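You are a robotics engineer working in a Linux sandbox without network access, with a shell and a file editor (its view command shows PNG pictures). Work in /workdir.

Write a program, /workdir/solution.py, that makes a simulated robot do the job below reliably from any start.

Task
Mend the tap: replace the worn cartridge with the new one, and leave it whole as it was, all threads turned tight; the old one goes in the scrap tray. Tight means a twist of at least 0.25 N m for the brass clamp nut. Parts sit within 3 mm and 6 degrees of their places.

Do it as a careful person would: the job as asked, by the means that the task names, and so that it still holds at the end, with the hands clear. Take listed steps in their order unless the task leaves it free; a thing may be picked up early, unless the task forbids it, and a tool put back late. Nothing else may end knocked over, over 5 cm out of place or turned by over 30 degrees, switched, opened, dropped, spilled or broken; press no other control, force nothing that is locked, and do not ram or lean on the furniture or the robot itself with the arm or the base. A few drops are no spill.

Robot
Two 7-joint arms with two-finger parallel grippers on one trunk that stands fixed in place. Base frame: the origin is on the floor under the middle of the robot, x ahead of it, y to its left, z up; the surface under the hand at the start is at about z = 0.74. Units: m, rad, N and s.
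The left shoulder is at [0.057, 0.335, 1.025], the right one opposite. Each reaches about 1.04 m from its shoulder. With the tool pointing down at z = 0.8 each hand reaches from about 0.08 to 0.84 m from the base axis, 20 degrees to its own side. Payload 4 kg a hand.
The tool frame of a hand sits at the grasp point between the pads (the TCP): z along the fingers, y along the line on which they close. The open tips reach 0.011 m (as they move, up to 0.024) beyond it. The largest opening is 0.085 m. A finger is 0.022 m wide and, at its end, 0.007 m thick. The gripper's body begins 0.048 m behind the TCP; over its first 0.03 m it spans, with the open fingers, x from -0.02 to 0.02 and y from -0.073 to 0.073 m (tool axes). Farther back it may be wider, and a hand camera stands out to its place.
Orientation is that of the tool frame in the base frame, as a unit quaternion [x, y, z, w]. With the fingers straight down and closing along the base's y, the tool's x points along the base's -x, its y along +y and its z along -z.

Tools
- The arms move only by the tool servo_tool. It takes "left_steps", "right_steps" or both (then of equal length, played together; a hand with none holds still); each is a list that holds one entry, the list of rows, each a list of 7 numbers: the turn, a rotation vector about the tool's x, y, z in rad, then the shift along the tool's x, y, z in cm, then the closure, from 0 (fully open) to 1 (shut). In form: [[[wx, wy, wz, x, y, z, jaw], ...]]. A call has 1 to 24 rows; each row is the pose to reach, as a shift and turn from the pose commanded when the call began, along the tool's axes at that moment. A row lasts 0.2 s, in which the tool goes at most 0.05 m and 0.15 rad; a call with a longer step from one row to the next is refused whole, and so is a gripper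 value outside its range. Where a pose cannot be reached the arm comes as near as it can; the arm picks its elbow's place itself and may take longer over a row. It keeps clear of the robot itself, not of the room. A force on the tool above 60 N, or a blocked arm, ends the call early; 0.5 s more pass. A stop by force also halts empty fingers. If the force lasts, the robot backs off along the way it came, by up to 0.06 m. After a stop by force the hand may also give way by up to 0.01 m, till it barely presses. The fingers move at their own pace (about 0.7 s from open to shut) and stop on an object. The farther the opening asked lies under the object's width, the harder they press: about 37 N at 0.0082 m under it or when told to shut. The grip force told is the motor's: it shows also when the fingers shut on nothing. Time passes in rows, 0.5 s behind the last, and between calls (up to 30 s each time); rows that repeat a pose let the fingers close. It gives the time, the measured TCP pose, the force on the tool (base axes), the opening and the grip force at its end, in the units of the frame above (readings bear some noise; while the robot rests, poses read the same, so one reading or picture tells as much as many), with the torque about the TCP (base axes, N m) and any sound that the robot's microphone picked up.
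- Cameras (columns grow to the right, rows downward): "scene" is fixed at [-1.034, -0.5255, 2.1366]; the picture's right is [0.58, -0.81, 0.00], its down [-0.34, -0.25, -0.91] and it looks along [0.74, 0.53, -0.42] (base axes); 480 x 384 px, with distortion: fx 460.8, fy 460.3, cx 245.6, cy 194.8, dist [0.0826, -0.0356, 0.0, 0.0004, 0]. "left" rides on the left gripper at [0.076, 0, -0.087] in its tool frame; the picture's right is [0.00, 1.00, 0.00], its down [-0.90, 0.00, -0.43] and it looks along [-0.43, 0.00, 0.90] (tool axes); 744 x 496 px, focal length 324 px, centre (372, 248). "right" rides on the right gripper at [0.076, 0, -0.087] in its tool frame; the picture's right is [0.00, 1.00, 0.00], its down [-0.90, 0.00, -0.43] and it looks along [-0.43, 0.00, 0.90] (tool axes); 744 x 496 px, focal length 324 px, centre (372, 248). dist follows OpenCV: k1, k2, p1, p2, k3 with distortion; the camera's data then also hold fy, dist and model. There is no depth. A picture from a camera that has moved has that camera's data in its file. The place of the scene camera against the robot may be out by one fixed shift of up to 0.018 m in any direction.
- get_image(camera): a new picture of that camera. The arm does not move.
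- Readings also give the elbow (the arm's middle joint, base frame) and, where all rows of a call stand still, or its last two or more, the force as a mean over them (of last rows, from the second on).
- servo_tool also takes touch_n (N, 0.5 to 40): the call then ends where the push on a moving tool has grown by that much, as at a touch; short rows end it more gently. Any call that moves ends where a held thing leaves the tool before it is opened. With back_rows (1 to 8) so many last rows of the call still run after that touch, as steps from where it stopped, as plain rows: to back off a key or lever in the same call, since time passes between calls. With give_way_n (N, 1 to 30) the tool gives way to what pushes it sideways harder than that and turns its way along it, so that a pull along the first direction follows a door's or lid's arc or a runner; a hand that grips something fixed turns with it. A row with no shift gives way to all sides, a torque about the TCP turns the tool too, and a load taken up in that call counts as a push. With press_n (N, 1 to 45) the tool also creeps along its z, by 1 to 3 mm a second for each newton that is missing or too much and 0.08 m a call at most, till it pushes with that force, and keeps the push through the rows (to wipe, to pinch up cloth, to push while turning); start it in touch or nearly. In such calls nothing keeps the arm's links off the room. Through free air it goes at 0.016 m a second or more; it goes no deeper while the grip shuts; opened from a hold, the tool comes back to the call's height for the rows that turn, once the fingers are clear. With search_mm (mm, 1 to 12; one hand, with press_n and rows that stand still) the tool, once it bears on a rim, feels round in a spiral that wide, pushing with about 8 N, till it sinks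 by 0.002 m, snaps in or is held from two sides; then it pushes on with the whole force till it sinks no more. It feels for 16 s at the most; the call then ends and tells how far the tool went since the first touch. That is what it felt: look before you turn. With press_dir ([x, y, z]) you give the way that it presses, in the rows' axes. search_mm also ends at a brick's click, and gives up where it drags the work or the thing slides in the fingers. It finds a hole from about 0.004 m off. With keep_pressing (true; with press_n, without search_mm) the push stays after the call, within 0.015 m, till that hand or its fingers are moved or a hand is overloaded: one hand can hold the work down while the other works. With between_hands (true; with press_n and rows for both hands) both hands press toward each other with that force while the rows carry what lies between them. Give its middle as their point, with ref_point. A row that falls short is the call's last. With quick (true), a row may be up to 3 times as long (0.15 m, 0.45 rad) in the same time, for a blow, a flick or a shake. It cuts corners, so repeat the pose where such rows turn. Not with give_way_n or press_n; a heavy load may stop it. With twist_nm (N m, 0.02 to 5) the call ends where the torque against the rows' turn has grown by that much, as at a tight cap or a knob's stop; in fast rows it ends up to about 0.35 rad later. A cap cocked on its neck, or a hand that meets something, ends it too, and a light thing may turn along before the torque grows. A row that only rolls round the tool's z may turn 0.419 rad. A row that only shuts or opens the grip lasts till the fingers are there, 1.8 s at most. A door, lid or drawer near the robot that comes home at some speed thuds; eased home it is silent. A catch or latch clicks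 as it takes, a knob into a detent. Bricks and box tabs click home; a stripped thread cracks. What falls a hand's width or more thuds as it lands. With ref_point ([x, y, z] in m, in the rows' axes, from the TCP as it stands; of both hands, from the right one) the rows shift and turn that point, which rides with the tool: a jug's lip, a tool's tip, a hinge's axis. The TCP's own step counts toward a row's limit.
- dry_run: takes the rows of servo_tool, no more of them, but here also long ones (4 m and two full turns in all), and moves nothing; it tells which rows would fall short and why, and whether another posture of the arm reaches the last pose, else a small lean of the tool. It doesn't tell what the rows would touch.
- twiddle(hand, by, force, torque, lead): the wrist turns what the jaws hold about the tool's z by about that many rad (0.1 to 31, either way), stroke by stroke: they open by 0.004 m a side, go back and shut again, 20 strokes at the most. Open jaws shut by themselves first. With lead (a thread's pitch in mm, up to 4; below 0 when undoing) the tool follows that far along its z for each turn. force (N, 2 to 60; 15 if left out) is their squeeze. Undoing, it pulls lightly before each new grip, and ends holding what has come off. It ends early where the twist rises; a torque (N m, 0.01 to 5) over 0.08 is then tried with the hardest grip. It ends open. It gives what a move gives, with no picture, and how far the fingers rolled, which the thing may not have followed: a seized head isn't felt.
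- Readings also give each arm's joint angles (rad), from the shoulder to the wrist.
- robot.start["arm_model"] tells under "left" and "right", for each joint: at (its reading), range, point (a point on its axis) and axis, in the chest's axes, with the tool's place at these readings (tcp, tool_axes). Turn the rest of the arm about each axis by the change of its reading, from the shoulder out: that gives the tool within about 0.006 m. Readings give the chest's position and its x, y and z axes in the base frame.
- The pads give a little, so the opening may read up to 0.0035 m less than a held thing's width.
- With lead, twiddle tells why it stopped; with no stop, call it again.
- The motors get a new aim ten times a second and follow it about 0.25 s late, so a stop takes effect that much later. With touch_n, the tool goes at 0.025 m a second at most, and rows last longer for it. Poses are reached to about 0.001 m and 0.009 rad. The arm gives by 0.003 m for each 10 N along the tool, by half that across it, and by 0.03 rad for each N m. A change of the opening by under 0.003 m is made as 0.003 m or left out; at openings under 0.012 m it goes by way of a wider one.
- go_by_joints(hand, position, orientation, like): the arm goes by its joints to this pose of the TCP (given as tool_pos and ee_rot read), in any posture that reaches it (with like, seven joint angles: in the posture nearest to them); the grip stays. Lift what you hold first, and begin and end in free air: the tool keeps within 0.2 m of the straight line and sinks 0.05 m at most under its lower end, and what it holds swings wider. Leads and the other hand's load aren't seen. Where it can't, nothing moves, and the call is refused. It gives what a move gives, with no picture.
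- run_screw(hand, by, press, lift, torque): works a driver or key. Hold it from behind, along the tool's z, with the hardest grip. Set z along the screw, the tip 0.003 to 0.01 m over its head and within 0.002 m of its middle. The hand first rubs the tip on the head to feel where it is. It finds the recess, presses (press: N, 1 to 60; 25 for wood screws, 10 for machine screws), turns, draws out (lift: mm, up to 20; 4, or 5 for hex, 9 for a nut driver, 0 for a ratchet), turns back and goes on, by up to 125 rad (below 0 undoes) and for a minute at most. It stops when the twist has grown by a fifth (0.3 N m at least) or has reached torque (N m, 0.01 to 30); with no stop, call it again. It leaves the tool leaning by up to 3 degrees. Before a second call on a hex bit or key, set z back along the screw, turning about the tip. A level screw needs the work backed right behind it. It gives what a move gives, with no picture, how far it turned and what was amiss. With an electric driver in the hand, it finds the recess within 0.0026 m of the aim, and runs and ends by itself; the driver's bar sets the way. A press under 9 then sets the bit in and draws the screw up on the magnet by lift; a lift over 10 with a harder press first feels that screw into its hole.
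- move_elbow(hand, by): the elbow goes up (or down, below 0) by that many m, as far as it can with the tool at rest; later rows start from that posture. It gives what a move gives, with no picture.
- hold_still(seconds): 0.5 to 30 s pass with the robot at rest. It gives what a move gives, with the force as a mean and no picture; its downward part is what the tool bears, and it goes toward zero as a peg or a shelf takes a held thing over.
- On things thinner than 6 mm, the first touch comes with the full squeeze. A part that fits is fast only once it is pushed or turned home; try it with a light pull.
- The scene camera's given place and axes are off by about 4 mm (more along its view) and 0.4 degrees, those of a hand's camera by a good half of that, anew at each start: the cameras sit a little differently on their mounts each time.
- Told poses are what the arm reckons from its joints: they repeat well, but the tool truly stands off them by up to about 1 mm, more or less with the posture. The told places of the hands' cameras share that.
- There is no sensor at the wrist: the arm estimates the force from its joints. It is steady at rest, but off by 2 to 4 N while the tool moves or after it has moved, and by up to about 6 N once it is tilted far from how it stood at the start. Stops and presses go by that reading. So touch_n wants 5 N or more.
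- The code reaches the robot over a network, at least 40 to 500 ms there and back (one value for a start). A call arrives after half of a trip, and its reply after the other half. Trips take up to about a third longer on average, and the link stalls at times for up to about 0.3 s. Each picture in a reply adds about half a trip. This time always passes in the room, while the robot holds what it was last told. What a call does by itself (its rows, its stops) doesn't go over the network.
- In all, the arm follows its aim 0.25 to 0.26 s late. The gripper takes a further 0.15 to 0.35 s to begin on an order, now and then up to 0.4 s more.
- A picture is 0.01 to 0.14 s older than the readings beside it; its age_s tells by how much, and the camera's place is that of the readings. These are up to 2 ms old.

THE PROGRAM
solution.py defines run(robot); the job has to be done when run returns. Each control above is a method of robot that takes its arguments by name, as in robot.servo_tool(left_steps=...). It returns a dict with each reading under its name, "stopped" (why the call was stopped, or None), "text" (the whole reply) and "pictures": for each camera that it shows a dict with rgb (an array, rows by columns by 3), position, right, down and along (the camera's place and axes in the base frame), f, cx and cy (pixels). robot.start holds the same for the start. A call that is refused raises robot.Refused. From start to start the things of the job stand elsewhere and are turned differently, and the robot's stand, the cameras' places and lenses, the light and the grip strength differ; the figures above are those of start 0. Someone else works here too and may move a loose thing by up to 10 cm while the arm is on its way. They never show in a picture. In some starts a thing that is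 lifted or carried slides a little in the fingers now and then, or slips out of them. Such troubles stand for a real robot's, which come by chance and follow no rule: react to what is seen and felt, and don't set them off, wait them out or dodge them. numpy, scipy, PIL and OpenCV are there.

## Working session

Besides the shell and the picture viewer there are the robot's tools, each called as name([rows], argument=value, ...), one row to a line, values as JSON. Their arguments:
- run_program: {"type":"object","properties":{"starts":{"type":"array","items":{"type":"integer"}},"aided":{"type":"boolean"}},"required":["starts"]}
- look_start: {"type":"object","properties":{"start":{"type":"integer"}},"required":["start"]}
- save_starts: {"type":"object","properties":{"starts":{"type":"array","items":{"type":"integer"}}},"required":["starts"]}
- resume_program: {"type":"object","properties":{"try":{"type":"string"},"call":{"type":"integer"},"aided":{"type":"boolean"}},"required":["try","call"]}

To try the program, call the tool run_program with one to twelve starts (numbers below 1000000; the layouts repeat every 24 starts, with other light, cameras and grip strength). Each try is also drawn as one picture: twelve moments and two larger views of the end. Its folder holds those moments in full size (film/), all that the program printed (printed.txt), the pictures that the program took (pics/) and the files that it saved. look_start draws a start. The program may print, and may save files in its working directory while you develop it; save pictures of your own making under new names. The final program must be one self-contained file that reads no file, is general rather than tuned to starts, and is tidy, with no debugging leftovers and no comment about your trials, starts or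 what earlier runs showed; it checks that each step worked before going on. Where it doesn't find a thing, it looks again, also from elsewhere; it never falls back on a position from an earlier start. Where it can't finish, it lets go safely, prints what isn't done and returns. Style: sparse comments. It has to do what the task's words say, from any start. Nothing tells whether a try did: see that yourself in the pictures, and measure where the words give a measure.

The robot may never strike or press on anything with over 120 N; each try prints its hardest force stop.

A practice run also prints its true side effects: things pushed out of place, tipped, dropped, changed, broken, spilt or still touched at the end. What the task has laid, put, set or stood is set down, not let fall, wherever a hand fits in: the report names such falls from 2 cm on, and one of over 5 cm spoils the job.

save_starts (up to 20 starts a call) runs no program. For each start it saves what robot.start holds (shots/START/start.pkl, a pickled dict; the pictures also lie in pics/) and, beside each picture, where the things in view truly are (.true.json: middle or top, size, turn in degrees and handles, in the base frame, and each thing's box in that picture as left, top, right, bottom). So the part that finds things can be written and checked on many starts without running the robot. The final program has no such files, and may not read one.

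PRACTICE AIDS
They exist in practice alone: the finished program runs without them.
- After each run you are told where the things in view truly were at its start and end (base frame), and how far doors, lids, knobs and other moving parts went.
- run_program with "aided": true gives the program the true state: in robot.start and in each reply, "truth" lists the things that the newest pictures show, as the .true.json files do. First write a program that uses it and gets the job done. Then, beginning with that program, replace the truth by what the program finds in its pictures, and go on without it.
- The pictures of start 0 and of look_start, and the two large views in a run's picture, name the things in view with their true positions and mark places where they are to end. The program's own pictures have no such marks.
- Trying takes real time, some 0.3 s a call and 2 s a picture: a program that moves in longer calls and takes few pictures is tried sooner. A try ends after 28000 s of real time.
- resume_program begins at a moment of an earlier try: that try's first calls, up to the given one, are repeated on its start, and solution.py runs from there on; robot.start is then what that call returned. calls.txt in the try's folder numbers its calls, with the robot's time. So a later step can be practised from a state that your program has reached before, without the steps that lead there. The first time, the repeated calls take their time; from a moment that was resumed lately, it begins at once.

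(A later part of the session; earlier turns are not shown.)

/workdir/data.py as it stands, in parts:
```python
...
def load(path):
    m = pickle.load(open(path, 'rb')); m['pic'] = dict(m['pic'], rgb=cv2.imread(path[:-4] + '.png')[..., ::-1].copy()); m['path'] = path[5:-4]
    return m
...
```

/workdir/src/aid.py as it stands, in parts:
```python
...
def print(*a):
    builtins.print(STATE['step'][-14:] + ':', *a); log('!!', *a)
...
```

```bash
cd /workdir && cat src/3a_view.py src/3b_shapes.py src/3c_eyes.py src/aid.py
```

```text
def ramp(value, low, high):
    return np.clip((value - low) / (high - low), 0, 1)


class View:
    """A picture with its camera's place, split into layers of colour."""

    def __init__(self, picture, offset=np.zeros(3)):
        self.position = np.array(picture["position"]) + offset
        self.axes = np.array([picture["right"], picture["down"], picture["along"]])
        self.focal, self.centre = picture["f"], np.array([picture["cx"], picture["cy"]])
        rgb = np.log(cv2.GaussianBlur(picture["rgb"].astype(np.float32), (0, 0), 0.8) + 6)
        red, blue, light = rgb[..., 0] - rgb[..., 1], rgb[..., 2] - rgb[..., 1], rgb[..., 1]
        # The table serves as the reference for colour cast and brightness.
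        green = (abs(red + blue + 0.4) < 0.15) & (abs(red - blue) < 0.35)
        if green.any():
            red, blue = red - np.median(red[green]) - 0.2, blue - np.median(blue[green]) - 0.2
            light = light - np.median(light[green])
        table = ramp(np.hypot(red + 0.2, blue + 0.2), 0.13, 0.08)
        grey = ramp(np.hypot(red, blue + 0.06), 0.2, 0.12) * (1 - table)
        is_red = ramp(red, 0.3, 0.6) * ramp(blue, -0.55, -0.35)
        is_blue = ramp(blue - red, 0.3, 0.6) * ramp(blue, 0.05, 0.2)
        self.layers = {
            "shade": np.exp((rgb - np.median(rgb[..., 1])) / 2),
            "table": table,
            "metal": np.maximum(grey, ramp(light, -0.6, -1.0) * (1 - is_red)),
            "paper": grey * ramp(light, -0.15, 0.15),
            "red": is_red,
            "not red": 1 - is_red,
            "blue": is_blue,
            "button": np.maximum(is_red, is_blue),
            "brass": ramp(blue, -0.35, -0.5) * ramp(red, -0.05, 0.08),
            "tan": ramp(red, 0.03, 0.1) * ramp(red, 0.6, 0.45) * ramp(blue, -0.08, -0.14) * ramp(blue, -0.55, -0.42),
        }

    def sample(self, layer, points):
        """The layer where these points of the room show; nothing outside the picture."""
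        seen = (points - self.position) @ self.axes.T
        pixels = self.centre + self.focal * seen[..., :2] / np.maximum(seen[..., 2:], 1e-3)
        flat = np.clip(pixels, -9, 9999).reshape(-1, 2).astype(np.float32)
        padded = np.pad(flat, ((0, -len(flat) % 1024), (0, 0))).reshape(-1, 1024, 2)
        image = self.layers[layer]
        border = cv2.BORDER_REPLICATE if layer == "shade" else cv2.BORDER_CONSTANT
        values = cv2.remap(image, padded, None, cv2.INTER_LINEAR, borderMode=border)
        return values.reshape(-1, *image.shape[2:])[:len(flat)].reshape(points.shape[:-1] + image.shape[2:])


def circle(radius, height, count=36):
    """Points of a level circle, each with its outward direction."""
    angles = np.arange(count) * 2 * np.pi / count
    return np.array([[*radius * heading(a), height, *heading(a), 0] for a in angles])


def line(start, end, count=12):
    points = np.linspace(start, end, count)
    across = np.cross(np.subtract(end, start), UP)
    return np.column_stack([points, np.tile(across / np.linalg.norm(across), (count, 1))])


def polygon(sides, apothem, height, count=6):
    half = 0.8 * apothem * np.tan(np.pi / sides)
    side = line((apothem, -half, height), (apothem, half, height), count)
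    turns = [Rotation.from_euler("z", 2 * np.pi * k / sides) for k in range(sides)]
    return np.vstack([np.hstack([turn.apply(side[:, :3]), turn.apply(side[:, 3:])]) for turn in turns])


def placed(points, poses, foot):
    """Points of a thing in the base frame, for each of its poses (x, y, yaw)."""
    cos, sin = np.cos(poses[:, 2:]), np.sin(poses[:, 2:])
    x, y, z = points[:, :3].T
    return np.stack([poses[:, :1] + cos * x - sin * y, poses[:, 1:2] + sin * x + cos * y,
                     TABLE + foot + z + 0 * cos], axis=-1)


def edge_match(view, edges, poses, foot):
    step = 1.2 * np.linalg.norm(at(poses[0], foot) - view.position) / view.focal * edges[:, 3:]
    sides = [view.sample("shade", placed(edges[:, :3] + side * step, poses, foot)) for side in (-1, 1)]
    contrast = np.linalg.norm(sides[0] - sides[1], axis=-1)
    return (contrast / (contrast + 0.25)).mean(axis=1)


def climb(score, pose, span, turn=0.0):
    """The best pose within about `span` and `turn` of the given one, and its score."""
    for _ in range(3):
        shifts = np.linspace(-span, span, 17)
        for steps in ((shifts, shifts, 0), (0, 0, np.linspace(-turn, turn, 61))):
            poses = pose + np.stack(np.meshgrid(*steps), axis=-1).reshape(-1, 3)
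            scores = score(poses)
            pose = poses[scores.argmax()]
        span, turn = span / 3, turn / 3
    return pose, scores.max()


@dataclass(frozen=True)
class Shape:
    """How a thing looks: patches of colour (the first is the same at any yaw) and edges."""
    patches: tuple
    edges: np.ndarray
    period: float = 0.0

    def colour_match(self, view, poses, foot, count=None):
        return np.min([view.sample(layer, placed(points, poses, foot)).mean(axis=1)
                       for layer, points in self.patches[:count]], axis=0)

    def match(self, view, poses, foot):
        return edge_match(view, self.edges, poses, foot) * ramp(self.colour_match(view, poses, foot), 0.0, 0.5)

    def fit(self, view, pose, foot, span, turn):
        """The pose that fits the picture best near the given one, and how well it does."""
        return climb(lambda poses: self.match(view, poses, foot), np.asarray(pose), span, min(turn, self.period / 2))

    def find(self, view, spots, foot):
        """Searches all these spots."""
        poses = np.column_stack([spots, np.zeros(len(spots))])
        poses = poses[self.colour_match(view, poses, foot, 1) > 0.5] if len(poses) else poses
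        if not len(poses):
            return None, 0.0
        poses = np.vstack([poses + (0, 0, yaw) for yaw in np.arange(0, self.period + 0.01, 0.26)])
        scores, fits = self.colour_match(view, poses, foot), [(None, 0.0)]
        while scores.max() > 0.35 and len(fits) < 5:
            best = poses[scores.argmax()]
            fits.append(self.fit(view, best, foot, 0.008, 0.8))
            scores[np.linalg.norm(poses[:, :2] - best[:2], axis=1) < 0.015] = 0
        return max(fits, key=lambda fit: fit[1])


def circles(*sizes, count=36):
    return np.vstack([circle(radius, height, count) for radius, height in sizes])


def rectangle(length, width, height):
    corners = [(x * length / 2, y * width / 2, height) for x, y in ((1, 1), (-1, 1), (-1, -1), (1, -1))]
    return np.vstack([line(corners[k - 1], corners[k])[1:-1] for k in range(4)])


def cartridge_shape(colour):
    return Shape(((colour, circles((0.015, 0.036), (0.012, 0.02), count=12)),),
                 np.vstack([circles((0.0175, 0.036), (0.0115, 0.055)),
                            polygon(4, 0.0045, 0.0705), polygon(4, 0.0045, 0.056)]), np.pi / 2)


LEVER_SHAPE = Shape(
    (("button", circle(0.004, 0.035, 8)), ("metal", circle(0.015, 0.024, 16)),
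     ("blue", circle(0.002, 0.035, 4) + (0, 0.004, 0, 0, 0, 0)), ("red", circle(0.002, 0.035, 4) - (0, 0.004, 0, 0, 0, 0))),
    np.vstack([circles((0.008, 0.035), (0.009, 0.033), (0.01875, 0.024), (0.02175, 0.019), count=28),
               line((-0.007, 0, 0.035), (0.007, 0, 0.035))]
              + [line((0.028, side * y, z), (0.095, side * y, z + 0.0145))
                 for side in (-1, 1) for y, z in ((0.0085, 0.0175), (0.007, 0.0205))]), 2 * np.pi)
SHROUD_SHAPE = Shape((("metal", circles((0.016, 0.04), (0.021, 0.04), count=12)), ("table", circle(0.034, 0.04, 16))),
                     circles((0.0125, 0.04), (0.02375, 0.04), (0.02675, 0.036)))
NUT_SHAPE = Shape((("brass", circle(0.0155, 0.029, 16)),),
                  np.vstack([circles((0.01175, 0.029), (0.0235, 0.021)), polygon(6, 0.018, 0.029)]), np.pi / 3)
RING_SHAPE = Shape((("red", circle(0.0148, 0.005, 16)), ("not red", circle(0.005, 0.005, 8))),
                   circles((0.01175, 0.005), (0.01775, 0.005)))
TRAY_SHAPE = Shape((("red", circles((0.02, 0.028), (0.04, 0.028), count=12)), ("red", rectangle(0.12, 0.09, 0.028)),
                    ("not red", rectangle(0.15, 0.12, 0.028))), rectangle(0.13, 0.1, 0.028), np.pi)


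def leaflet_match(views, poses):
    """How well the leaning leaflet, standing at these poses, explains the pictures."""
    def board(across, up):
        return np.array([(LEAFLET_HALF[0] - LEAFLET_RUN * t, y, LEAFLET_HEIGHT * t) for y in across for t in up])
    across, up = np.linspace(-0.2, 0.2, 9), np.linspace(0.03, 0.97, 7)
    inside = np.vstack([board(across, up), board(across, [0.03]), board([-0.2, 0.2], up)])
    outside = np.vstack([board(across, [0.0]) + (gap, 0, 0) for gap in (0.008, 0.016, 0.024)]
                        + [board([-0.22, 0.22, -0.23, 0.23], up)])
    score = np.zeros(len(poses))
    for view in views:
        for points, paper, table in ((inside, 1, -3), (outside, -1, 1)):
            points = placed(points, poses, 0.0)
            score += (paper * view.sample("paper", points) + table * view.sample("table", points)).mean(axis=1)
    return score


class TableMap:
    """Where the table is and where it has been seen bare."""
    CELL = 0.004

    def __init__(self, views):
        self.cells = np.stack(np.meshgrid(np.arange(0.15, 1.15, self.CELL), np.arange(-0.8, 0.8, self.CELL)), axis=-1)
        points = np.dstack([self.cells, np.full(self.cells.shape[:2], TABLE)])
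        bare = np.max([view.sample("table", points) for view in views], axis=0) > 0.5
        count, labels, stats, _ = cv2.connectedComponentsWithStats(
            cv2.morphologyEx(bare.astype(np.uint8), cv2.MORPH_OPEN, np.ones((3, 3))))
        if count < 2:
            raise Failure("the table is not in sight")
        bare = (labels == 1 + stats[1:, cv2.CC_STAT_AREA].argmax()).astype(np.uint8)
        self.room = cv2.distanceTransform(np.pad(bare, 1), cv2.DIST_L2, 5)[1:-1, 1:-1] * self.CELL
        self.inside = cv2.fillConvexPoly(np.zeros_like(bare), cv2.convexHull(cv2.findNonZero(bare)), 1) > 0

    def spots(self):
        return self.cells[self.inside]

    def bare_spots(self, room):
        return self.cells[::2, ::2][self.room[::2, ::2] > room]

    def find_leaflet(self, views):
        spots = self.cells[::4, ::4][(self.inside & (self.room == 0))[::4, ::4]]
        poses = np.vstack([np.column_stack([spots, np.full(len(spots), yaw)]) for yaw in np.arange(0, 6.28, 0.15)])
        best = poses[leaflet_match(views, poses).argmax()]
        pose, score = climb(lambda poses: leaflet_match(views, poses), best, 0.03, 0.15)
        if score > 0.4 * len(views):
            return Block(pose[:2], LEAFLET_HEIGHT, 0.005, pose[2], LEAFLET_HALF, LEAFLET_HEIGHT / LEAFLET_RUN)
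        return None


@dataclass(frozen=True)
class Grasp:
    rise: float     # of the TCP above the part's foot
    width: float
    opening: float


NECK = Grasp(0.062, 0.023, 0.042)
BARREL = Grasp(0.038, 0.035, 0.056)
STEM = Grasp(0.0805, 0.009, 0.032)


@dataclass(eq=False)
class Part:
    name: str
    shape: Shape
    radius: float
    height: float
    seat: float = 0.0   # of its foot above the table when it is in the tap
    grasp: Grasp = None
    place: str = "tap"
    xy: np.ndarray = None
    yaw: float = 0.0
    facing: float = 0.0     # of the hand when it last gripped or left the part


class Scene:
    """What is known about the things on the table."""

    def __init__(self):
        self.lever = Part("lever", LEVER_SHAPE, 0.022, 0.035, 0.150, Grasp(0.026, 0.044, 0.064))
        self.shroud = Part("shroud", SHROUD_SHAPE, 0.027, 0.040, 0.110, Grasp(0.032, 0.054, 0.076))
        self.nut = Part("nut", NUT_SHAPE, 0.024, 0.029, 0.116, Grasp(0.025, 0.048, 0.068))
        self.ring = Part("ring", RING_SHAPE, 0.0176, 0.005, 0.130, Grasp(0.0215, 0.035, 0.045))
        self.worn = Part("worn cartridge", cartridge_shape("tan"), 0.0175, 0.073, 0.094, NECK)
        self.new = Part("new cartridge", cartridge_shape("blue"), 0.0175, 0.073, 0.094, STEM, place="unknown")
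        self.tray = Part("scrap tray", TRAY_SHAPE, 0.0, TRAY_RIM, place="unknown")
        self.parts = [self.lever, self.shroud, self.nut, self.ring, self.worn, self.new, self.tray]
        self.table = self.leaflet = self.tap_xy = self.tap_yaw = None

    def tap_top(self):
        return max([BODY_TOP] + [part.seat + part.height for part in self.parts if part.place == "tap"])

    def fixtures(self):
        blocks = [self.leaflet] if self.leaflet else []
        if self.tap_xy is not None:
            spout = self.tap_xy + 0.045 * heading(self.tap_yaw)
            blocks += [Block(self.tap_xy, self.tap_top(), 0.027),
                       Block(self.tap_xy, 0.014, 0.0, self.tap_yaw, (0.045, 0.06)),
                       Block(spout, 0.09, 0.016, self.tap_yaw, (0.045, 0.0))]
            if self.lever.place == "tap":
                blocks.append(Block(spout, BUTTON_TOP, 0.01, self.tap_yaw, (0.05, 0.0)))
        return blocks

    def block_of(self, part):
        if part is self.tray:
            return Block(part.xy, part.height, 0.0, part.yaw, (0.065, 0.05))
        return Block(part.xy, part.height + TRAY_FLOOR, part.radius)

    def blocks(self, ignore=()):
        blocks = self.fixtures()
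        for part in self.parts:
            if part.place in ("table", "tray") and part not in ignore:
                blocks.append(self.block_of(part))
                if part is self.lever:
                    blocks.append(Block(part.xy + 0.05 * heading(part.yaw), 0.037, 0.01, part.yaw, (0.045, 0.0)))
        return blocks

    def room(self, spots, ignore=()):
        return np.min([block.distance(spots) for block in self.blocks(ignore)], axis=0)

    def in_tray(self, xy):
        return self.tray.place == "table" and self.block_of(self.tray).distance(xy) <= 0

    def sight(self, part, views, foot=0.0, within=None):
        """Looks for a thing in these pictures and notes where it is, if it is found."""
        spots = self.table.spots()
        if within:
            spots = spots[np.linalg.norm(spots - part.xy, axis=1) < within]
        tops = np.column_stack([spots, np.full(len(spots), TABLE + foot + part.height)])
        fits = []
        for view in views:
            rays = tops[:, None] + np.linspace(0, 0.7, 24)[:, None] * (view.position - tops[:, None])
            in_sight = np.ones(len(spots), bool)
            for block in self.blocks([part, self.tray] + [self.worn] * (part is self.tray)):
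                in_sight &= block.gap(rays).min(axis=1) > 0
            fits.append(part.shape.find(view, spots[in_sight], foot))
        pose, score = max(fits, key=lambda fit: fit[1])
        if score > GOOD_MATCH:
            part.xy, part.yaw = pose[:2], pose[2]
        return score > GOOD_MATCH

    def watch(self, view):
        """Follows the loose things in this picture, in case one has been moved."""
        for part in self.parts:
            if part.place == "table":
                self.sight(part, [view], within=0.12)

    def free_spot(self, holds, near, tail=None):
        """A bare place in easy reach for each (arm, facing, lean), with room for a lever's arm along `tail`."""
        spots = self.table.bare_spots(0.05)
        room = self.room(spots)
        if tail is not None:
            for length in (0.05, 0.1):
                room = np.minimum(room, self.room(spots + length * heading(tail)) + 0.02)
        points = np.column_stack([spots, np.full(len(spots), TABLE + 0.2)])
        spares = np.array([arm.spare_reach(points, facing, lean) for arm, facing, lean in holds])
        spare = spares.min(axis=0)
        score = 5 * np.minimum(room, 0.085) + 2 * np.minimum(spare, 0.11) - np.linalg.norm(spots - near, axis=1)
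        usable = (room > 0.055) & (spare > 0.015) & (spares.max(axis=0) < 0.36)
        if not usable.any():
            raise Failure("there is no free place on the table")
        return spots[usable][score[usable].argmax()]


# ---------------------------------------------------------------- dev only (logging; the logic never reads the truth)
import pickle, traceback, builtins
LOG = open('log.txt', 'w', buffering=1)
TRUTH = {}
NAMES = {'lever': 'tap lever', 'shroud': 'chrome shroud', 'nut': 'brass clamp nut', 'ring': 'ring', 'worn cartridge': 'worn cartridge', 'new cartridge': 'new cartridge', 'scrap tray': 'scrap tray'}
STATE = dict(n=0, job=None, step='')
def log(*a): builtins.print(*a, file=LOG)
def print(*a):
    builtins.print(STATE['step'][-14:] + ':', *a); log('!!', *a)
def take(reply):
    seen = {}
    for t in reply.get('truth') or []:
        if 'centre' in t:
            old = TRUTH.get(t['name']); job = STATE['job']
            held = job and job.held and NAMES[job.held.name] or '-'
            if old and held not in t['name'] and 'button' not in t['name'] and (np.abs(np.subtract(old['centre'], t['centre'])).max() > 0.003 or abs(old['tilt'] - t['tilt']) > 3):
                log('   ** changed', tline(old), '->', tline(t))
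            TRUTH[t['name']] = seen[t['name']] = t
    return seen
def tget(name):
    return next((t for k, t in TRUTH.items() if name in k), None)
def tline(t):
    return t and f"|{t['name'][-13:][:8]} {t['centre'][0]*1000:.0f} {t['centre'][1]*1000:.0f} z{t['foot_top_z'][0]*1000:.0f} y{t['yaw']:.0f} t{t['tilt']}"
_call = Link.call
def call(self, tool, **a):
    r = _call(self, tool, **a)
    seen = take(r)
    job = STATE['job']
    who = '/'.join(f.name for f in traceback.extract_stack()[-6:-1] if f.name not in ('play', 'move', '<lambda>', 'run', '_run', 'attempt'))
    h = job.arm.side
    ex = [l for l in r['text'].split('\n') if not l.startswith(('left_', 'right_', 'clock', 'chest', 'left joints', 'right joints', 'stopped in'))]
    held = job.held and next((t for k, t in seen.items() if NAMES[job.held.name] in k), None)
    R = Rotation.from_quat(r[h + '_ee_rot']).apply([1, 0, 0])
    if held:
        Rt = Rotation.from_quat(r[h + '_ee_rot'])
        c = next((t for k, t in seen.items() if 'button' in k), held) if job.held.name == 'lever' else held
        rel = Rt.inv().apply(np.subtract(c['centre'], r[h + '_tool_pos'])) * 1000
        ry = wrap(held['yaw'] - np.degrees(np.arctan2(R[1], R[0])), 360)
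        prev = STATE.get('rel')
        if prev is not None and prev[0] == held['name'] and (np.abs(prev[1] - rel).max() > 2.2 or abs(prev[2] - held['tilt']) > 2 or (abs(wrap(ry - prev[3], 360)) > 3 and 'tighten' not in who)):
            log('   ** slid', held['name'], np.round(prev[1], 1), prev[2], round(prev[3]), '->', np.round(rel, 1), held['tilt'], round(ry))
        STATE['rel'] = (held['name'], rel, held['tilt'], ry)
    elif not job.held: STATE['rel'] = None
    stop = (r['stopped'] or '').split('): ')[-1][:30].replace('the force on the tool changed ', 'TOUCH')
    ex = [l[:40] for l in ex if tool != 'move_elbow' or 'reach' not in l]
    P = ' '.join(f'{v*1000:.1f}' for v in r[h+'_tool_pos']); F = ' '.join(f'{v:.0f}' for v in r[h+'_wrist_force'])
    log(f"{r['clock']:.0f} {who[-24:]} {h[0]} {P} f{np.arctan2(R[1],R[0]):.3f} F {F} T{r[h+'_ft_torque'][2]} w{r[h+'_width']*1000:.1f} g{r[h+'_grasp_force']:.0f} e{job.arm.elbow_lean():.1f}", stop, *ex, tline(held) or '')
    return r
Link.call = call
def look(self, note=None):
    r = self.link.robot.get_image(camera=self.side)
    seen = take(r)
    p = r['pictures'][self.side]
    job = STATE['job']
    who = traceback.extract_stack()[-2].name
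    name = f"p{STATE['n']:02d}"; STATE['n'] += 1
    sc = job.scene
    meta = dict(pic={k: v for k, v in p.items() if k != 'rgb'}, truth=seen, pos=self.pos, quat=self.rot.as_quat(), side=self.side, step=STATE['step'], who=who, held=job.held and job.held.name, opening=self.opening, width=self.width, note=note,
                err=self.camera_error.copy(), tap=(sc.tap_xy, sc.tap_yaw, job.tap_rise), parts={q.name: (q.place, q.xy, q.yaw, q.facing) for q in sc.parts}, grasp=job.grasp and job.grasp.rise, lean=self.lean, facing=self.facing)
    pickle.dump(meta, open(name + '.pkl', 'wb')); cv2.imwrite(name + '.png', p['rgb'][..., ::-1])
    log('   pic', name, who, note or '')
    return View(p, -self.rot.apply(self.camera_error))
Arm.look = look

_fit = Shape.fit
def fit(self, view, pose, foot, span, turn):
    r = _fit(self, view, pose, foot, span, turn)
    if span != 0.008:
        part = next(p for p in STATE['job'].scene.parts if p.shape is self)
        log('   fit', part.name, np.round(r[0][:2] * 1000, 1), round(np.degrees(r[0][2]) + 90, 1), f's{r[1]:.2f}', tline(tget('button' if part.name == 'lever' else NAMES[part.name])))
    return r
Shape.fit = fit
_find = Shape.find
def find(self, *a):
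    r = _find(self, *a); STATE['best'] = max(STATE.get('best', 0), r[1]); return r
Shape.find = find
_sight = Scene.sight
def sight(self, part, views, *a, **k):
    old = part.xy; STATE['best'] = 0
    r = _sight(self, part, views, *a, **k)
    log('   sight', part.name, r, f"s{STATE['best']:.2f}", *([np.round(part.xy * 1000), 'JUMP' if old is not None and np.linalg.norm(old - part.xy) > 0.012 else ''] if r else []), tline(tget('button' if part.name == 'lever' else NAMES[part.name])))
    return r
Scene.sight = sight
_match = Shape.match
def match(self, view, poses, foot):
    r = _match(self, view, poses, foot); STATE['m'] = max(STATE.get('m', 0), r.max()); return r
Shape.match = match
_height = Job.height_on_tap
def height(self, part):
    STATE['m'] = 0
    r = _height(self, part)
    log('   height', part.name, r and round((r - part.seat) * 1000, 1), f"s{STATE['m']:.2f}", round(np.degrees(part.yaw) + 90, 1), tline(tget(NAMES[part.name])))
    return r
Job.height_on_tap = height
_over = Job.over_tap
def over(self, *a):
    _over(self, *a)
    if self.held: self.arm.look('over')
Job.over_tap = over
_steps = Job.steps
def steps(self):
    STATE['job'] = self; take(self.link.robot.start)
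    def named(name, step):
        def go():
            STATE['step'] = name; log('==', name); step()
            if 'measure' in name: log('   tap', np.round(self.scene.tap_xy * 1000, 1), np.degrees(self.scene.tap_yaw) + 90, np.round(self.arm.camera_error * 1000, 1))
        return go
    return [(n, named(n, s)) for n, s in _steps(self)]
Job.steps = steps

_draw = Job.draw_out
def draw(self, part):
    if part.name in ('lever', 'shroud', 'worn cartridge'):
        self.arm.sounds = ''; z = self.arm.pos[2]; F = 0
        for k in range(14):
            self.expect_no_stop(self.arm.move(self.arm.aim + 0.002 * UP, rest=2))
            if 'pop' in self.arm.sounds or self.arm.pos[2] > z + 0.004: break
            F = self.arm.push
        print(part.name, 'pull', F, 'lean', round(self.arm.lean, 2), 'grip', self.arm.read('grasp_force'))
    _draw(self, part)
Job.draw_out = draw
```

```bash
cd /workdir; ls runs | tail -8; ls runs/035_start8; wc -l runs/035_start8/log.txt; grep -n -E "out of reach|retry|\*\*|!!|^==" runs/035_start8/log.txt | cut -c1-230 | head -70
```

```text
031_start20
031_start3
032_start3
032_start8
033_start3
034_start3
035_start3
035_start8
calls.txt
film
film.png
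log.txt
p00.pkl
p00.png
p01.pkl
p01.png
p02.pkl
p02.png
p03.pkl
p03.png
p04.pkl
p04.png
p05.pkl
p05.png
p06.pkl
p06.png
p07.pkl
p07.png
p08.pkl
p08.png
p09.pkl
p09.png
p10.pkl
p10.png
p11.pkl
p11.png
p12.pkl
p12.png
p13.pkl
p13.png
p14.pkl
p14.png
p15.pkl
p15.png
p16.pkl
p16.png
p17.pkl
p17.png
p18.pkl
p18.png
p19.pkl
p19.png
p20.pkl
p20.png
p21.pkl
p21.png
p22.pkl
p22.png
p23.pkl
p23.png
p24.pkl
p24.png
p25.pkl
p25.png
p26.pkl
p26.png
p27.pkl
p27.png
p28.pkl
p28.png
p29.pkl
p29.png
pics
printed.txt
solution.py
330 runs/035_start8/log.txt
1:== find the tap, the tray and the new cartridge
12:== measure the tap
24:== take off the lever
38:!! lever pull -22.1 lean 0.75 grip 48.7
50:== feel the tap's height
55:== take off the shroud
69:!! shroud pull -15.1 lean 0.75 grip 48.5
81:== unscrew the nut
146:== take off the ring
166:== put the worn cartridge in the tray
178:!! worn cartridge pull -8.9 lean 0.75 grip 48.9
192:   ** slid worn cartridge [-14.2  -0.4  24.8] 1 -70 -> [-14.   -0.4  24.8] 19 -71
197:   ** slid worn cartridge [-13.4   0.2  24.7] 19 -71 -> [-13.8   0.3  24.6] 1 -70
205:== fit the new cartridge
230:358 fit_cartridge/fetch/pick l 469.2 -71.3 850.1 f-1.485 F 1 1 -0 T-0.13 w32.0 g0 e0.9  left hand out of reach, approached as fa 
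234:365 _on/over/over_tap/travel l 470.7 -70.7 844.8 f-1.485 F -1 1 -1 T-0.09 w9.2 g49 e1.0  left hand out of reach, approached as fa |new cart 471 -70 z764 y-174 t0
235:!! retry: out of reach
236:366 recover/lift l 471.3 -69.1 860.0 f-1.473 F -0 1 -1 T-0.13 w9.2 g48 e0.9  left hand out of reach, approached as fa |new cart 471 -69 z779 y-174 t1
237:!! retry: out of reach
252:== fit the new cartridge
281:== fit the ring
301:== screw on the nut and tighten it
314:474 go/fit_nut/turn_nut l 695.5 99.5 885.1 f-0.664 F 1 1 4 T0.1 w47.5 g48 e1.0  left hand out of reach, approached as fa |ass clam 695 100 z860 y-160 t0
315:!! retry: out of reach
317:477 recover/lift l 694.9 101.0 893.7 f-0.656 F -0 1 -1 T-0.17 w68.6 g0 e0.9  left hand out of reach, approached as fa 
318:!! retry: out of reach
319:478 recover/lift l 694.5 101.9 898.6 f-0.656 F 0 0 -1 T-0.1 w68.6 g0 e0.9  left hand out of reach, approached as fa 
320:!! retry: out of reach
321:479 recover/lift l 694.2 102.7 904.0 f-0.647 F 0 2 0 T-0.21 w68.6 g0 e0.9  left hand out of reach, approached as fa 
322:!! retry: out of reach
323:480 recover/lift l 694.3 104.3 907.9 f-0.639 F 2 2 0 T-0.14 w68.6 g0 e0.9  left hand out of reach, approached as fa 
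324:!! retry: out of reach
325:481 recover/lift l 693.5 104.7 918.7 f-0.639 F 0 1 -1 T-0.17 w68.6 g0 e0.9  left hand out of reach, approached as fa 
326:!! retry: out of reach
327:!! Could not screw on the nut and tighten it: out of reach.
328:!! Not done: screw on the nut and tighten it; fit the shroud; fit the lever; withdraw the hand.
```

```bash
cd /workdir && sed -n 166,330p runs/035_start8/log.txt | cut -c1-210
```

```text
== put the worn cartridge in the tray
282 n_tap/look_at_tap/travel l 695.7 99.0 954.6 f0.006 F -0 1 0 T-0.11 w84.8 g0 e0.2  
   pic p13 look_at_tap 
   height worn cartridge -2.0 s0.42 284.0 |orn cart 695 100 z834 y-90 t1
285 tap/over/over_tap/travel l 688.6 101.2 938.1 f-0.352 F -0 2 -1 T-0.04 w41.9 g0 e0.0  
288 off/grip_on_tap/lower_to l 689.2 102.0 897.8 f-0.352 F -1 3 0 T-0.03 w41.9 g0 e0.0  
289 tap/close_on/set_opening l 689.1 101.7 898.2 f-0.352 F -1 3 0 T-0.05 w22.8 g49 e0.0  
294 go/scrap_worn/pull_off l 688.8 101.9 898.3 f-0.355 F -2 2 1 T0.03 w22.8 g48 e0.8  |orn cart 695 99 z834 y-90 t1
296 scrap_worn/pull_off/draw l 688.9 101.9 898.3 f-0.353 F -3 4 -2 T0.0 w22.8 g49 e0.8  |orn cart 695 99 z834 y-90 t1
297 scrap_worn/pull_off/draw l 689.1 101.9 898.4 f-0.353 F -3 4 -6 T0.01 w22.8 g49 e0.8  |orn cart 695 99 z834 y-90 t1
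298 scrap_worn/pull_off/draw l 689.8 101.5 901.8 f-0.353 F -2 3 -9 T-0.2 w22.8 g49 e0.8  |orn cart 696 99 z837 y-90 t1
300 scrap_worn/pull_off/draw l 689.9 101.6 903.6 f-0.353 F -2 3 -10 T-0.33 w22.8 g49 e0.8  |orn cart 696 99 z839 y-90 t1
!! worn cartridge pull -8.9 lean 0.75 grip 48.9
302 draw/draw_out/lift l 689.4 101.5 948.5 f-0.352 F -1 2 -2 T-0.16 w22.8 g49 e0.8  |orn cart 696 99 z884 y-90 t1
305 n/pull_off/keep_elbow_up l 689.5 101.2 948.1 f-0.352 F -0 2 -1 T-0.18 w22.8 g49 e0.2  |orn cart 696 99 z884 y-90 t1
307 worn/look_down_on/travel l 828.5 -115.0 928.5 f-0.530 F -0 3 -1 T-0.1 w22.8 g49 e0.5  |orn cart 834 -118 z864 y-100 t1
309 _on/travel/keep_elbow_up l 828.1 -115.1 928.8 f-0.530 F 0 2 -1 T-0.1 w22.8 g49 e0.2  |orn cart 834 -118 z864 y-100 t1
   pic p14 look_down_on 
   sight lever False s0.00 |d cold b 621 241 z764 y-94 t0
   sight shroud False s0.00 |chrome s 542 16 z740 y-90 t0
   sight nut False s0.00 |ass clam 509 136 z740 y-143 t0
   sight ring False s0.00 |d thrust 637 345 z740 y-111 t0
   sight new cartridge False s0.00 |new cart 724 -58 z740 y179 t0
   sight scrap tray False s0.26 |scrap tr 859 -137 z740 y-125 t0
   pic p15 scrap_worn 
   sight scrap tray False s0.26 |scrap tr 859 -137 z740 y-125 t0
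   ** slid worn cartridge [-14.2  -0.4  24.8] 1 -70 -> [-14.   -0.4  24.8] 19 -71
313 genexpr>/lookouts/travel l 694.5 -117.7 1039.4 f-0.627 F -0 2 -1 T-0.09 w22.8 g49 e0.5  |orn cart 693 -116 z969 y-107 t19
314 uts/travel/keep_elbow_up l 693.4 -117.9 1040.0 f-0.628 F -0 2 -1 T-0.06 w22.8 g49 e0.5  |orn cart 692 -117 z970 y-107 t19
   pic p16 lookouts 
   sight scrap tray True s0.57 [ 859. -136.] JUMP |scrap tr 859 -137 z740 y-125 t0
   ** slid worn cartridge [-13.4   0.2  24.7] 19 -71 -> [-13.8   0.3  24.6] 1 -70
319 rap_worn/set_down/travel l 852.5 -132.3 846.4 f-0.523 F -2 1 -2 T0.12 w22.8 g49 e0.6  |orn cart 858 -136 z782 y-100 t1
321 own/travel/keep_elbow_up l 852.5 -133.3 847.1 f-0.524 F -1 1 -2 T-0.05 w22.8 g48 e0.2  |orn cart 858 -137 z783 y-100 t1
324 p_worn/set_down/lower_to l 853.1 -132.8 808.1 f-0.531 F -1 2 1 T0.12 w22.8 g49 e0.3 TOUCH |orn cart 859 -136 z744 y-100 t1
326 _down/let_go/set_opening l 852.3 -132.0 808.1 f-0.533 F -1 2 0 T0.03 w42.2 g0 e0.3  
327 scrap_worn/set_down/lift l 853.1 -131.8 854.1 f-0.533 F -1 2 -1 T-0.12 w42.2 g0 e0.5  
   pic p17 locate 
   sight worn cartridge True s0.45 [ 860. -136.]  |orn cart 858 -135 z744 y-103 t0
== fit the new cartridge
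331 fetch/shift/pick/travel l 719.9 -53.9 851.3 f-0.534 F -2 0 -1 T0.05 w56.4 g0 e0.6  
332 ick/travel/keep_elbow_up l 719.4 -54.3 851.0 f-0.536 F -1 -0 0 T-0.09 w56.4 g0 e0.3  
   pic p18 pick 
   fit new cartridge [725.2 -58.9] 95.0 s0.45 |new cart 724 -58 z740 y179 t0
334 fetch/shift/pick l 722.2 -57.2 849.6 f-0.534 F -2 0 0 T-0.11 w56.4 g0 e0.3  
337 shift/pick/lower_to l 723.1 -57.1 779.8 f-0.534 F -0 1 1 T-0.03 w56.4 g0 e0.6  
339 ick/close_on/set_opening l 722.7 -57.1 780.7 f-0.534 F 0 1 2 T-0.06 w34.3 g49 e0.6  
340 shift/pick/lift l 722.4 -57.0 804.7 f-0.534 F -0 1 -2 T-0.24 w34.3 g48 e0.6  |new cart 724 -58 z764 y179 t0
343 park/look_down_on/travel l 466.9 -70.3 905.2 f-0.535 F 0 2 -2 T-0.11 w34.3 g49 e0.4  |new cart 468 -71 z865 y179 t0
345 _on/travel/keep_elbow_up l 467.4 -70.6 905.3 f-0.536 F -1 2 -2 T-0.06 w34.3 g49 e0.2  |new cart 469 -71 z865 y179 t0
   pic p19 look_down_on 
   sight lever False s0.00 |d cold b 621 241 z764 y-94 t0
   sight shroud True s0.57 [542.  14.]  |chrome s 542 16 z740 y-90 t0
   sight nut True s0.59 [510. 133.]  |ass clam 509 136 z740 y-143 t0
   sight ring False s0.00 |d thrust 637 345 z740 y-111 t0
   sight scrap tray False s0.00 |scrap tr 859 -137 z740 y-125 t0
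347 ift/park/set_down/travel l 467.8 -70.5 819.9 f-0.534 F -1 1 -1 T-0.11 w34.3 g49 e0.2  |new cart 469 -71 z779 y179 t0
350 park/set_down/lower_to l 467.3 -71.1 780.7 f-0.535 F -1 2 1 T0.01 w34.3 g48 e0.2 TOUCH |new cart 469 -72 z740 y179 t0
351 _down/let_go/set_opening l 468.1 -70.6 780.5 f-0.535 F -1 2 -0 T0.0 w56.1 g0 e0.2  
352 park/set_down/lift l 467.8 -70.8 850.9 f-0.534 F 0 1 -2 T-0.14 w56.1 g0 e0.2  
356 tridge/fetch/pick/travel l 469.8 -71.9 850.5 f-1.485 F 1 1 0 T-0.02 w32.0 g0 e0.9  
357 ick/travel/keep_elbow_up l 469.9 -72.1 850.8 f-1.485 F 1 1 0 T-0.02 w32.0 g0 e0.9  
   pic p20 pick 
   fit new cartridge [470.3 -72. ] 85.1 s0.42 |new cart 470 -71 z740 y179 t0
358 fit_cartridge/fetch/pick l 469.2 -71.3 850.1 f-1.485 F 1 1 -0 T-0.13 w32.0 g0 e0.9  left hand out of reach, approached as fa 
360 fetch/pick/lower_to l 470.0 -71.6 820.0 f-1.485 F -0 2 1 T0.08 w32.0 g0 e1.0  
361 ick/close_on/set_opening l 470.0 -71.7 820.4 f-1.485 F -0 2 2 T0.08 w9.2 g49 e1.0  
363 fetch/pick/lift l 470.0 -72.3 844.6 f-1.485 F -1 2 -1 T-0.17 w9.2 g49 e1.0  |new cart 470 -72 z764 y-174 t0
365 _on/over/over_tap/travel l 470.7 -70.7 844.8 f-1.485 F -1 1 -1 T-0.09 w9.2 g49 e1.0  left hand out of reach, approached as fa |new cart 471 -70 z764 y-174 t0
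!! retry: out of reach
366 recover/lift l 471.3 -69.1 860.0 f-1.473 F -0 1 -1 T-0.13 w9.2 g48 e0.9  left hand out of reach, approached as fa |new cart 471 -69 z779 y-174 t1
!! retry: out of reach
368 recover/lift l 470.0 -66.6 910.2 f-1.458 F 1 1 -0 T-0.18 w9.2 g49 e0.9  |new cart 470 -66 z830 y-173 t0
370 park/look_down_on/travel l 469.7 -71.4 946.3 f-0.771 F 0 1 -2 T-0.19 w9.2 g49 e0.9  |new cart 469 -71 z866 y-134 t0
374 _on/travel/keep_elbow_up l 469.4 -71.7 946.1 f-0.769 F -1 1 -1 T-0.09 w8.9 g49 e0.1  |new cart 469 -71 z865 y-134 t0
   pic p21 look_down_on 
   sight lever True s0.54 [621. 238.]  |d cold b 621 241 z764 y-94 t0
   sight shroud True s0.59 [541.  14.]  |chrome s 542 16 z740 y-90 t0
   sight nut True s0.56 [510. 133.]  |ass clam 509 136 z740 y-143 t0
   sight ring True s0.59 [638. 334.]  |d thrust 637 345 z740 y-111 t0
   sight scrap tray False s0.00 |scrap tr 859 -137 z740 y-125 t0
376 ver/park/set_down/travel l 469.5 -72.4 860.9 f-0.771 F -1 1 1 T-0.04 w8.9 g49 e0.3  |new cart 469 -72 z780 y-134 t0
377 own/travel/keep_elbow_up l 469.5 -72.0 860.6 f-0.771 F -1 1 1 T0.01 w8.9 g49 e0.3  |new cart 469 -72 z780 y-134 t0
380 park/set_down/lower_to l 469.7 -72.4 820.3 f-0.778 F 0 2 2 T-0.03 w8.9 g48 e0.4 TOUCH |new cart 469 -72 z740 y-134 t0
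381 _down/let_go/set_opening l 470.5 -72.1 820.4 f-0.778 F -0 2 1 T0.0 w31.7 g0 e0.4  
382 park/set_down/lift l 470.0 -71.9 850.3 f-0.778 F -1 1 -0 T-0.08 w31.7 g0 e0.5  
== fit the new cartridge
384 tridge/fetch/pick/travel l 469.8 -71.8 850.7 f-0.951 F 0 2 -0 T-0.1 w31.7 g0 e0.6  
385 ick/travel/keep_elbow_up l 469.9 -71.9 850.7 f-0.950 F 0 2 -1 T-0.03 w31.7 g0 e0.4  
   pic p22 pick 
   fit new cartridge [470.5 -73.5] 132.6 s0.40 |new cart 469 -72 z740 y-134 t0
386 fit_cartridge/fetch/pick l 471.0 -73.8 850.3 f-0.825 F -1 1 -1 T-0.17 w31.7 g0 e0.4  
388 fetch/pick/lower_to l 471.0 -73.1 820.5 f-0.827 F -1 2 1 T-0.02 w31.7 g0 e0.5  
390 ick/close_on/set_opening l 470.9 -73.3 820.8 f-0.827 F -1 2 1 T-0.03 w9.2 g48 e0.5  
391 fetch/pick/lift l 471.1 -74.0 846.0 f-0.827 F -1 2 -1 T-0.05 w9.2 g49 e0.6  |new cart 470 -72 z765 y-138 t0
394 _on/over/over_tap/travel l 695.0 98.8 962.1 f0.006 F -0 2 -1 T-0.14 w9.2 g49 e0.6  |new cart 693 99 z881 y-90 t0
396 tap/travel/keep_elbow_up l 695.1 98.8 962.7 f0.006 F -1 2 -1 T-0.06 w9.2 g50 e0.4  |new cart 693 99 z882 y-90 t0
   pic p23 over over
398 tridge/slide_on/lower_to l 696.5 99.7 934.7 f0.006 F 2 1 -2 T-0.06 w9.2 g49 e0.5 TOUCH |new cart 695 100 z854 y-90 t0
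400 go/fit_cartridge/press l 696.4 99.6 934.7 f0.006 F 0 2 4 T-0.06 w8.9 g49 e0.5  |new cart 695 100 z854 y-90 t0
402 go/fit_cartridge/press l 696.5 99.6 933.8 f0.006 F 0 2 8 T-0.01 w8.9 g49 e0.5  |new cart 695 99 z853 y-90 t0
404 go/fit_cartridge/press l 696.7 99.5 930.9 f0.006 F 0 2 9 T0.13 w8.9 g49 e0.5  |new cart 695 99 z850 y-90 t1
405 go/fit_cartridge/press l 696.7 99.4 930.4 f0.008 F -1 2 14 T0.08 w8.9 g49 e0.5  |new cart 695 99 z849 y-90 t1
407 go/fit_cartridge/press l 696.7 99.4 926.6 f0.008 F -1 2 14 T0.21 w8.9 g48 e0.5  |new cart 695 99 z846 y-90 t1
409 go/fit_cartridge/press l 696.7 99.5 922.9 f0.008 F -0 2 14 T0.16 w8.9 g49 e0.5  |new cart 695 99 z842 y-90 t1
410 go/fit_cartridge/press l 696.5 99.7 918.3 f0.006 F -0 2 14 T0.1 w8.9 g49 e0.5  |new cart 695 99 z837 y-90 t1
412 go/fit_cartridge/press l 696.6 99.4 914.6 f0.008 F 0 2 15 T0.09 w8.9 g49 e0.5  |new cart 695 99 z834 y-90 t1
414 go/fit_cartridge/press l 696.6 99.4 914.6 f0.006 F -0 3 20 T0.06 w8.9 g49 e0.5  |new cart 695 99 z834 y-90 t1
416 go/fit_cartridge/press l 696.6 99.4 914.6 f0.006 F -2 3 24 T0.07 w8.9 g49 e0.5  |new cart 695 99 z834 y-90 t1
417 cartridge/release_on_tap l 696.7 99.4 914.6 f0.006 F 3 1 0 T0.11 w8.9 g49 e0.5  |new cart 695 99 z834 y-90 t0
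418 n_tap/let_go/set_opening l 695.3 99.4 915.7 f0.006 F 0 2 0 T0.05 w31.7 g0 e0.5  
420 n_tap/look_at_tap/travel l 696.0 99.6 957.0 f0.006 F 0 0 -1 T-0.12 w85.1 g0 e0.5  
421 tap/travel/keep_elbow_up l 695.9 99.6 956.8 f0.006 F 0 0 -1 T-0.07 w85.1 g0 e0.4  
   pic p24 look_at_tap 
   height new cartridge -1.0 s0.49 272.6 |new cart 695 99 z834 y-90 t0
== fit the ring
425 t_ring/fetch/pick/travel l 637.5 333.6 791.7 f-0.002 F -0 1 0 T0.09 w45.2 g0 e0.6  
427 ick/travel/keep_elbow_up l 637.4 333.5 791.7 f-0.002 F -0 3 -0 T-0.07 w45.2 g0 e0.1  
   pic p25 pick 
   fit ring [639.2 343.8] 90.0 s0.57 |d thrust 637 345 z740 y-111 t0
428 fit_ring/fetch/pick l 639.1 343.4 791.7 f-0.002 F 1 1 0 T0.06 w45.2 g0 e0.1  
430 fetch/pick/lower_to l 639.1 344.2 762.0 f-0.002 F -0 2 2 T0.08 w45.2 g0 e0.2 TOUCH 
432 ick/close_on/set_opening l 639.5 343.9 762.8 f0.000 F 0 3 3 T0.0 w37.6 g1 e0.2  
433 ick/close_on/set_opening l 639.8 343.1 763.3 f-0.002 F 1 2 4 T0.03 w34.3 g38 e0.2  
434 fetch/pick/lift l 638.7 343.6 786.9 f-0.002 F -0 0 -0 T-0.19 w34.3 g38 e0.3  |d thrust 637 344 z764 y-110 t0
438 _on/over/over_tap/travel l 695.5 100.0 946.4 f0.000 F -0 2 -0 T-0.18 w34.3 g38 e0.6  |d thrust 693 100 z923 y-110 t0
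440 tap/travel/keep_elbow_up l 695.8 99.0 946.5 f0.006 F -1 2 -0 T-0.04 w34.3 g38 e0.2  |d thrust 694 99 z923 y-110 t0
   pic p26 over over
444 t_ring/slide_on/lower_to l 696.0 99.2 893.5 f0.006 F -0 1 2 T0.06 w34.3 g38 e0.4 TOUCH |d thrust 694 99 z870 y-108 t1
444 /fit_ring/release_on_tap l 696.0 99.2 893.5 f0.006 F -0 1 2 T0.05 w34.3 g36 e0.4  |d thrust 694 99 z870 y-108 t1
446 n_tap/let_go/set_opening l 696.0 99.2 893.5 f0.006 F -0 1 2 T0.06 w45.2 g0 e0.4  
448 n_tap/look_at_tap/travel l 695.1 99.1 955.2 f0.006 F -0 3 -0 T-0.11 w85.1 g0 e0.6  
449 tap/travel/keep_elbow_up l 696.2 99.3 955.5 f0.006 F -1 2 1 T0.01 w85.1 g0 e0.4  
   pic p27 look_at_tap 
   height ring 0.5 s0.49 270.3 |d thrust 694 99 z870 y-108 t1
== screw on the nut and tighten it
452 it_nut/fetch/pick/travel l 508.9 133.4 804.3 f-0.425 F -1 2 0 T-0.06 w68.3 g0 e0.5  
454 ick/travel/keep_elbow_up l 509.8 133.5 804.3 f-0.423 F 0 2 0 T-0.09 w68.3 g0 e0.2  
   pic p28 pick 
   fit nut [510.5 135.1] 67.1 s0.58 |ass clam 509 136 z740 y-143 t0
456 fit_nut/fetch/pick l 510.5 135.8 804.2 f-0.423 F 0 1 -0 T-0.11 w68.3 g0 e0.2  
458 fetch/pick/lower_to l 510.3 135.5 765.3 f-0.423 F -0 1 0 T0.05 w68.3 g0 e0.2  
459 ick/close_on/set_opening l 510.1 135.7 765.2 f-0.423 F -0 1 1 T0.06 w47.9 g49 e0.2  
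460 fetch/pick/lift l 510.7 135.0 790.0 f-0.423 F -0 1 -0 T-0.05 w47.9 g48 e0.3  |ass clam 510 136 z765 y-143 t0
464 _on/over/over_tap/travel l 695.2 99.0 949.9 f0.951 F -1 2 -0 T-0.08 w47.9 g49 e0.5  |ass clam 694 98 z925 y-64 t0
466 tap/travel/keep_elbow_up l 695.9 98.9 950.1 f0.959 F 0 2 -1 T-0.09 w47.9 g49 e0.3  |ass clam 695 98 z925 y-64 t0
   pic p29 over over
470 it_nut/slide_on/lower_to l 695.3 100.4 885.6 f0.959 F 0 1 3 T0.11 w47.5 g48 e0.5 TOUCH |ass clam 695 100 z860 y-66 t0
474 go/fit_nut/turn_nut l 695.5 99.5 885.1 f-0.664 F 1 1 4 T0.1 w47.5 g48 e1.0  left hand out of reach, approached as fa |ass clam 695 100 z860 y-160 t0
!! retry: out of reach
476 cover/let_go/set_opening l 695.9 100.0 882.9 f-0.664 F 1 1 1 T0.04 w68.6 g0 e1.0  
477 recover/lift l 694.9 101.0 893.7 f-0.656 F -0 1 -1 T-0.17 w68.6 g0 e0.9  left hand out of reach, approached as fa 
!! retry: out of reach
478 recover/lift l 694.5 101.9 898.6 f-0.656 F 0 0 -1 T-0.1 w68.6 g0 e0.9  left hand out of reach, approached as fa 
!! retry: out of reach
479 recover/lift l 694.2 102.7 904.0 f-0.647 F 0 2 0 T-0.21 w68.6 g0 e0.9  left hand out of reach, approached as fa 
!! retry: out of reach
480 recover/lift l 694.3 104.3 907.9 f-0.639 F 2 2 0 T-0.14 w68.6 g0 e0.9  left hand out of reach, approached as fa 
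!! retry: out of reach
481 recover/lift l 693.5 104.7 918.7 f-0.639 F 0 1 -1 T-0.17 w68.6 g0 e0.9  left hand out of reach, approached as fa 
!! retry: out of reach
!! Could not screw on the nut and tighten it: out of reach.
!! Not done: screw on the nut and tighten it; fit the shroud; fit the lever; withdraw the hand.
485 withdraw/travel l 376.9 418.4 1157.7 f0.000 F -0 1 -0 T-0.18 w85.1 g0 e0.6  
487 raw/travel/keep_elbow_up l 377.1 418.2 1158.1 f0.006 F -0 1 -0 T-0.03 w85.1 g0 e0.3  
```

```bash
cd /workdir && tail -22 runs/035_start8/calls.txt | cut -c1-400; python - <<'E'
import pickle
s=pickle.load(open('shots/8/start.pkl','rb'))
m=s['arm_model']['left']
for k,v in m.items(): print(k,v)
print(s['left_joint angles'], s['chest position'])
E
```

```text
230 448.9 s move_elbow
231 449.1 s get_image
232 452.3 s servo_tool
233 454.3 s move_elbow
234 454.6 s get_image
235 455.6 s servo_tool
236 457.9 s servo_tool
237 459.4 s servo_tool
238 460.5 s servo_tool
239 464.2 s servo_tool
240 465.6 s move_elbow
241 465.8 s get_image
242 469.7 s servo_tool
243 474.0 s servo_tool
244 475.8 s servo_tool
245 477.1 s servo_tool
246 477.9 s servo_tool
247 478.9 s servo_tool
248 479.8 s servo_tool
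249 480.9 s servo_tool
250 485.4 s servo_tool
251 487.4 s move_elbow
at [-0.20089, 0.19618, -0.68103, 1.42087, 0.12287, 1.56696, 2.67088]
range [[-3.05433, 3.05433], [-2.19911, 2.19911], [-3.05433, 3.05433], [0.03491, 2.53073], [-3.05433, 3.05433], [-2.04204, 2.04204], [-3.05433, 3.05433]]
point [[0.06, 0.33, -0.1284], [0.0589, 0.3353, 0.0], [0.0978, 0.3497, 0.2063], [0.1352, 0.3522, 0.4135], [0.318, 0.252, 0.4136], [0.4123, 0.2038, 0.4132], [0.4123, 0.2035, 0.2458]]
axis [[0.0, 0.0, -1.0], [-0.1995, 0.9799, 0.0], [0.191, 0.0389, 0.9808], [0.4501, 0.8845, -0.1227], [0.8911, -0.4539, -0.0033], [0.4539, 0.8911, -0.0001], [0.0005, -0.0004, -1.0]]
slides [False, False, False, False, False, False, False]
tcp [0.4124, 0.2035, 0.1037]
tool_axes [[-1.0, 0.0004, -0.0005], [0.0004, 1.0, -0.0004], [0.0005, -0.0004, -1.0]]
[-0.201, 0.195, -0.681, 1.421, 0.122, 1.567, 2.67] [-0.0001, -0.0001, 1.0248]
```

```bash
cd /workdir && cat > solution.py <<'E'
def run(robot):
    print(robot.start['text'])
    r=robot.move_elbow(hand='left',by=0.3)
    print(r['text'])
    r=robot.move_elbow(hand='left',by=0.3)
    print(r['text'])
E
```

```text
(no output)
```

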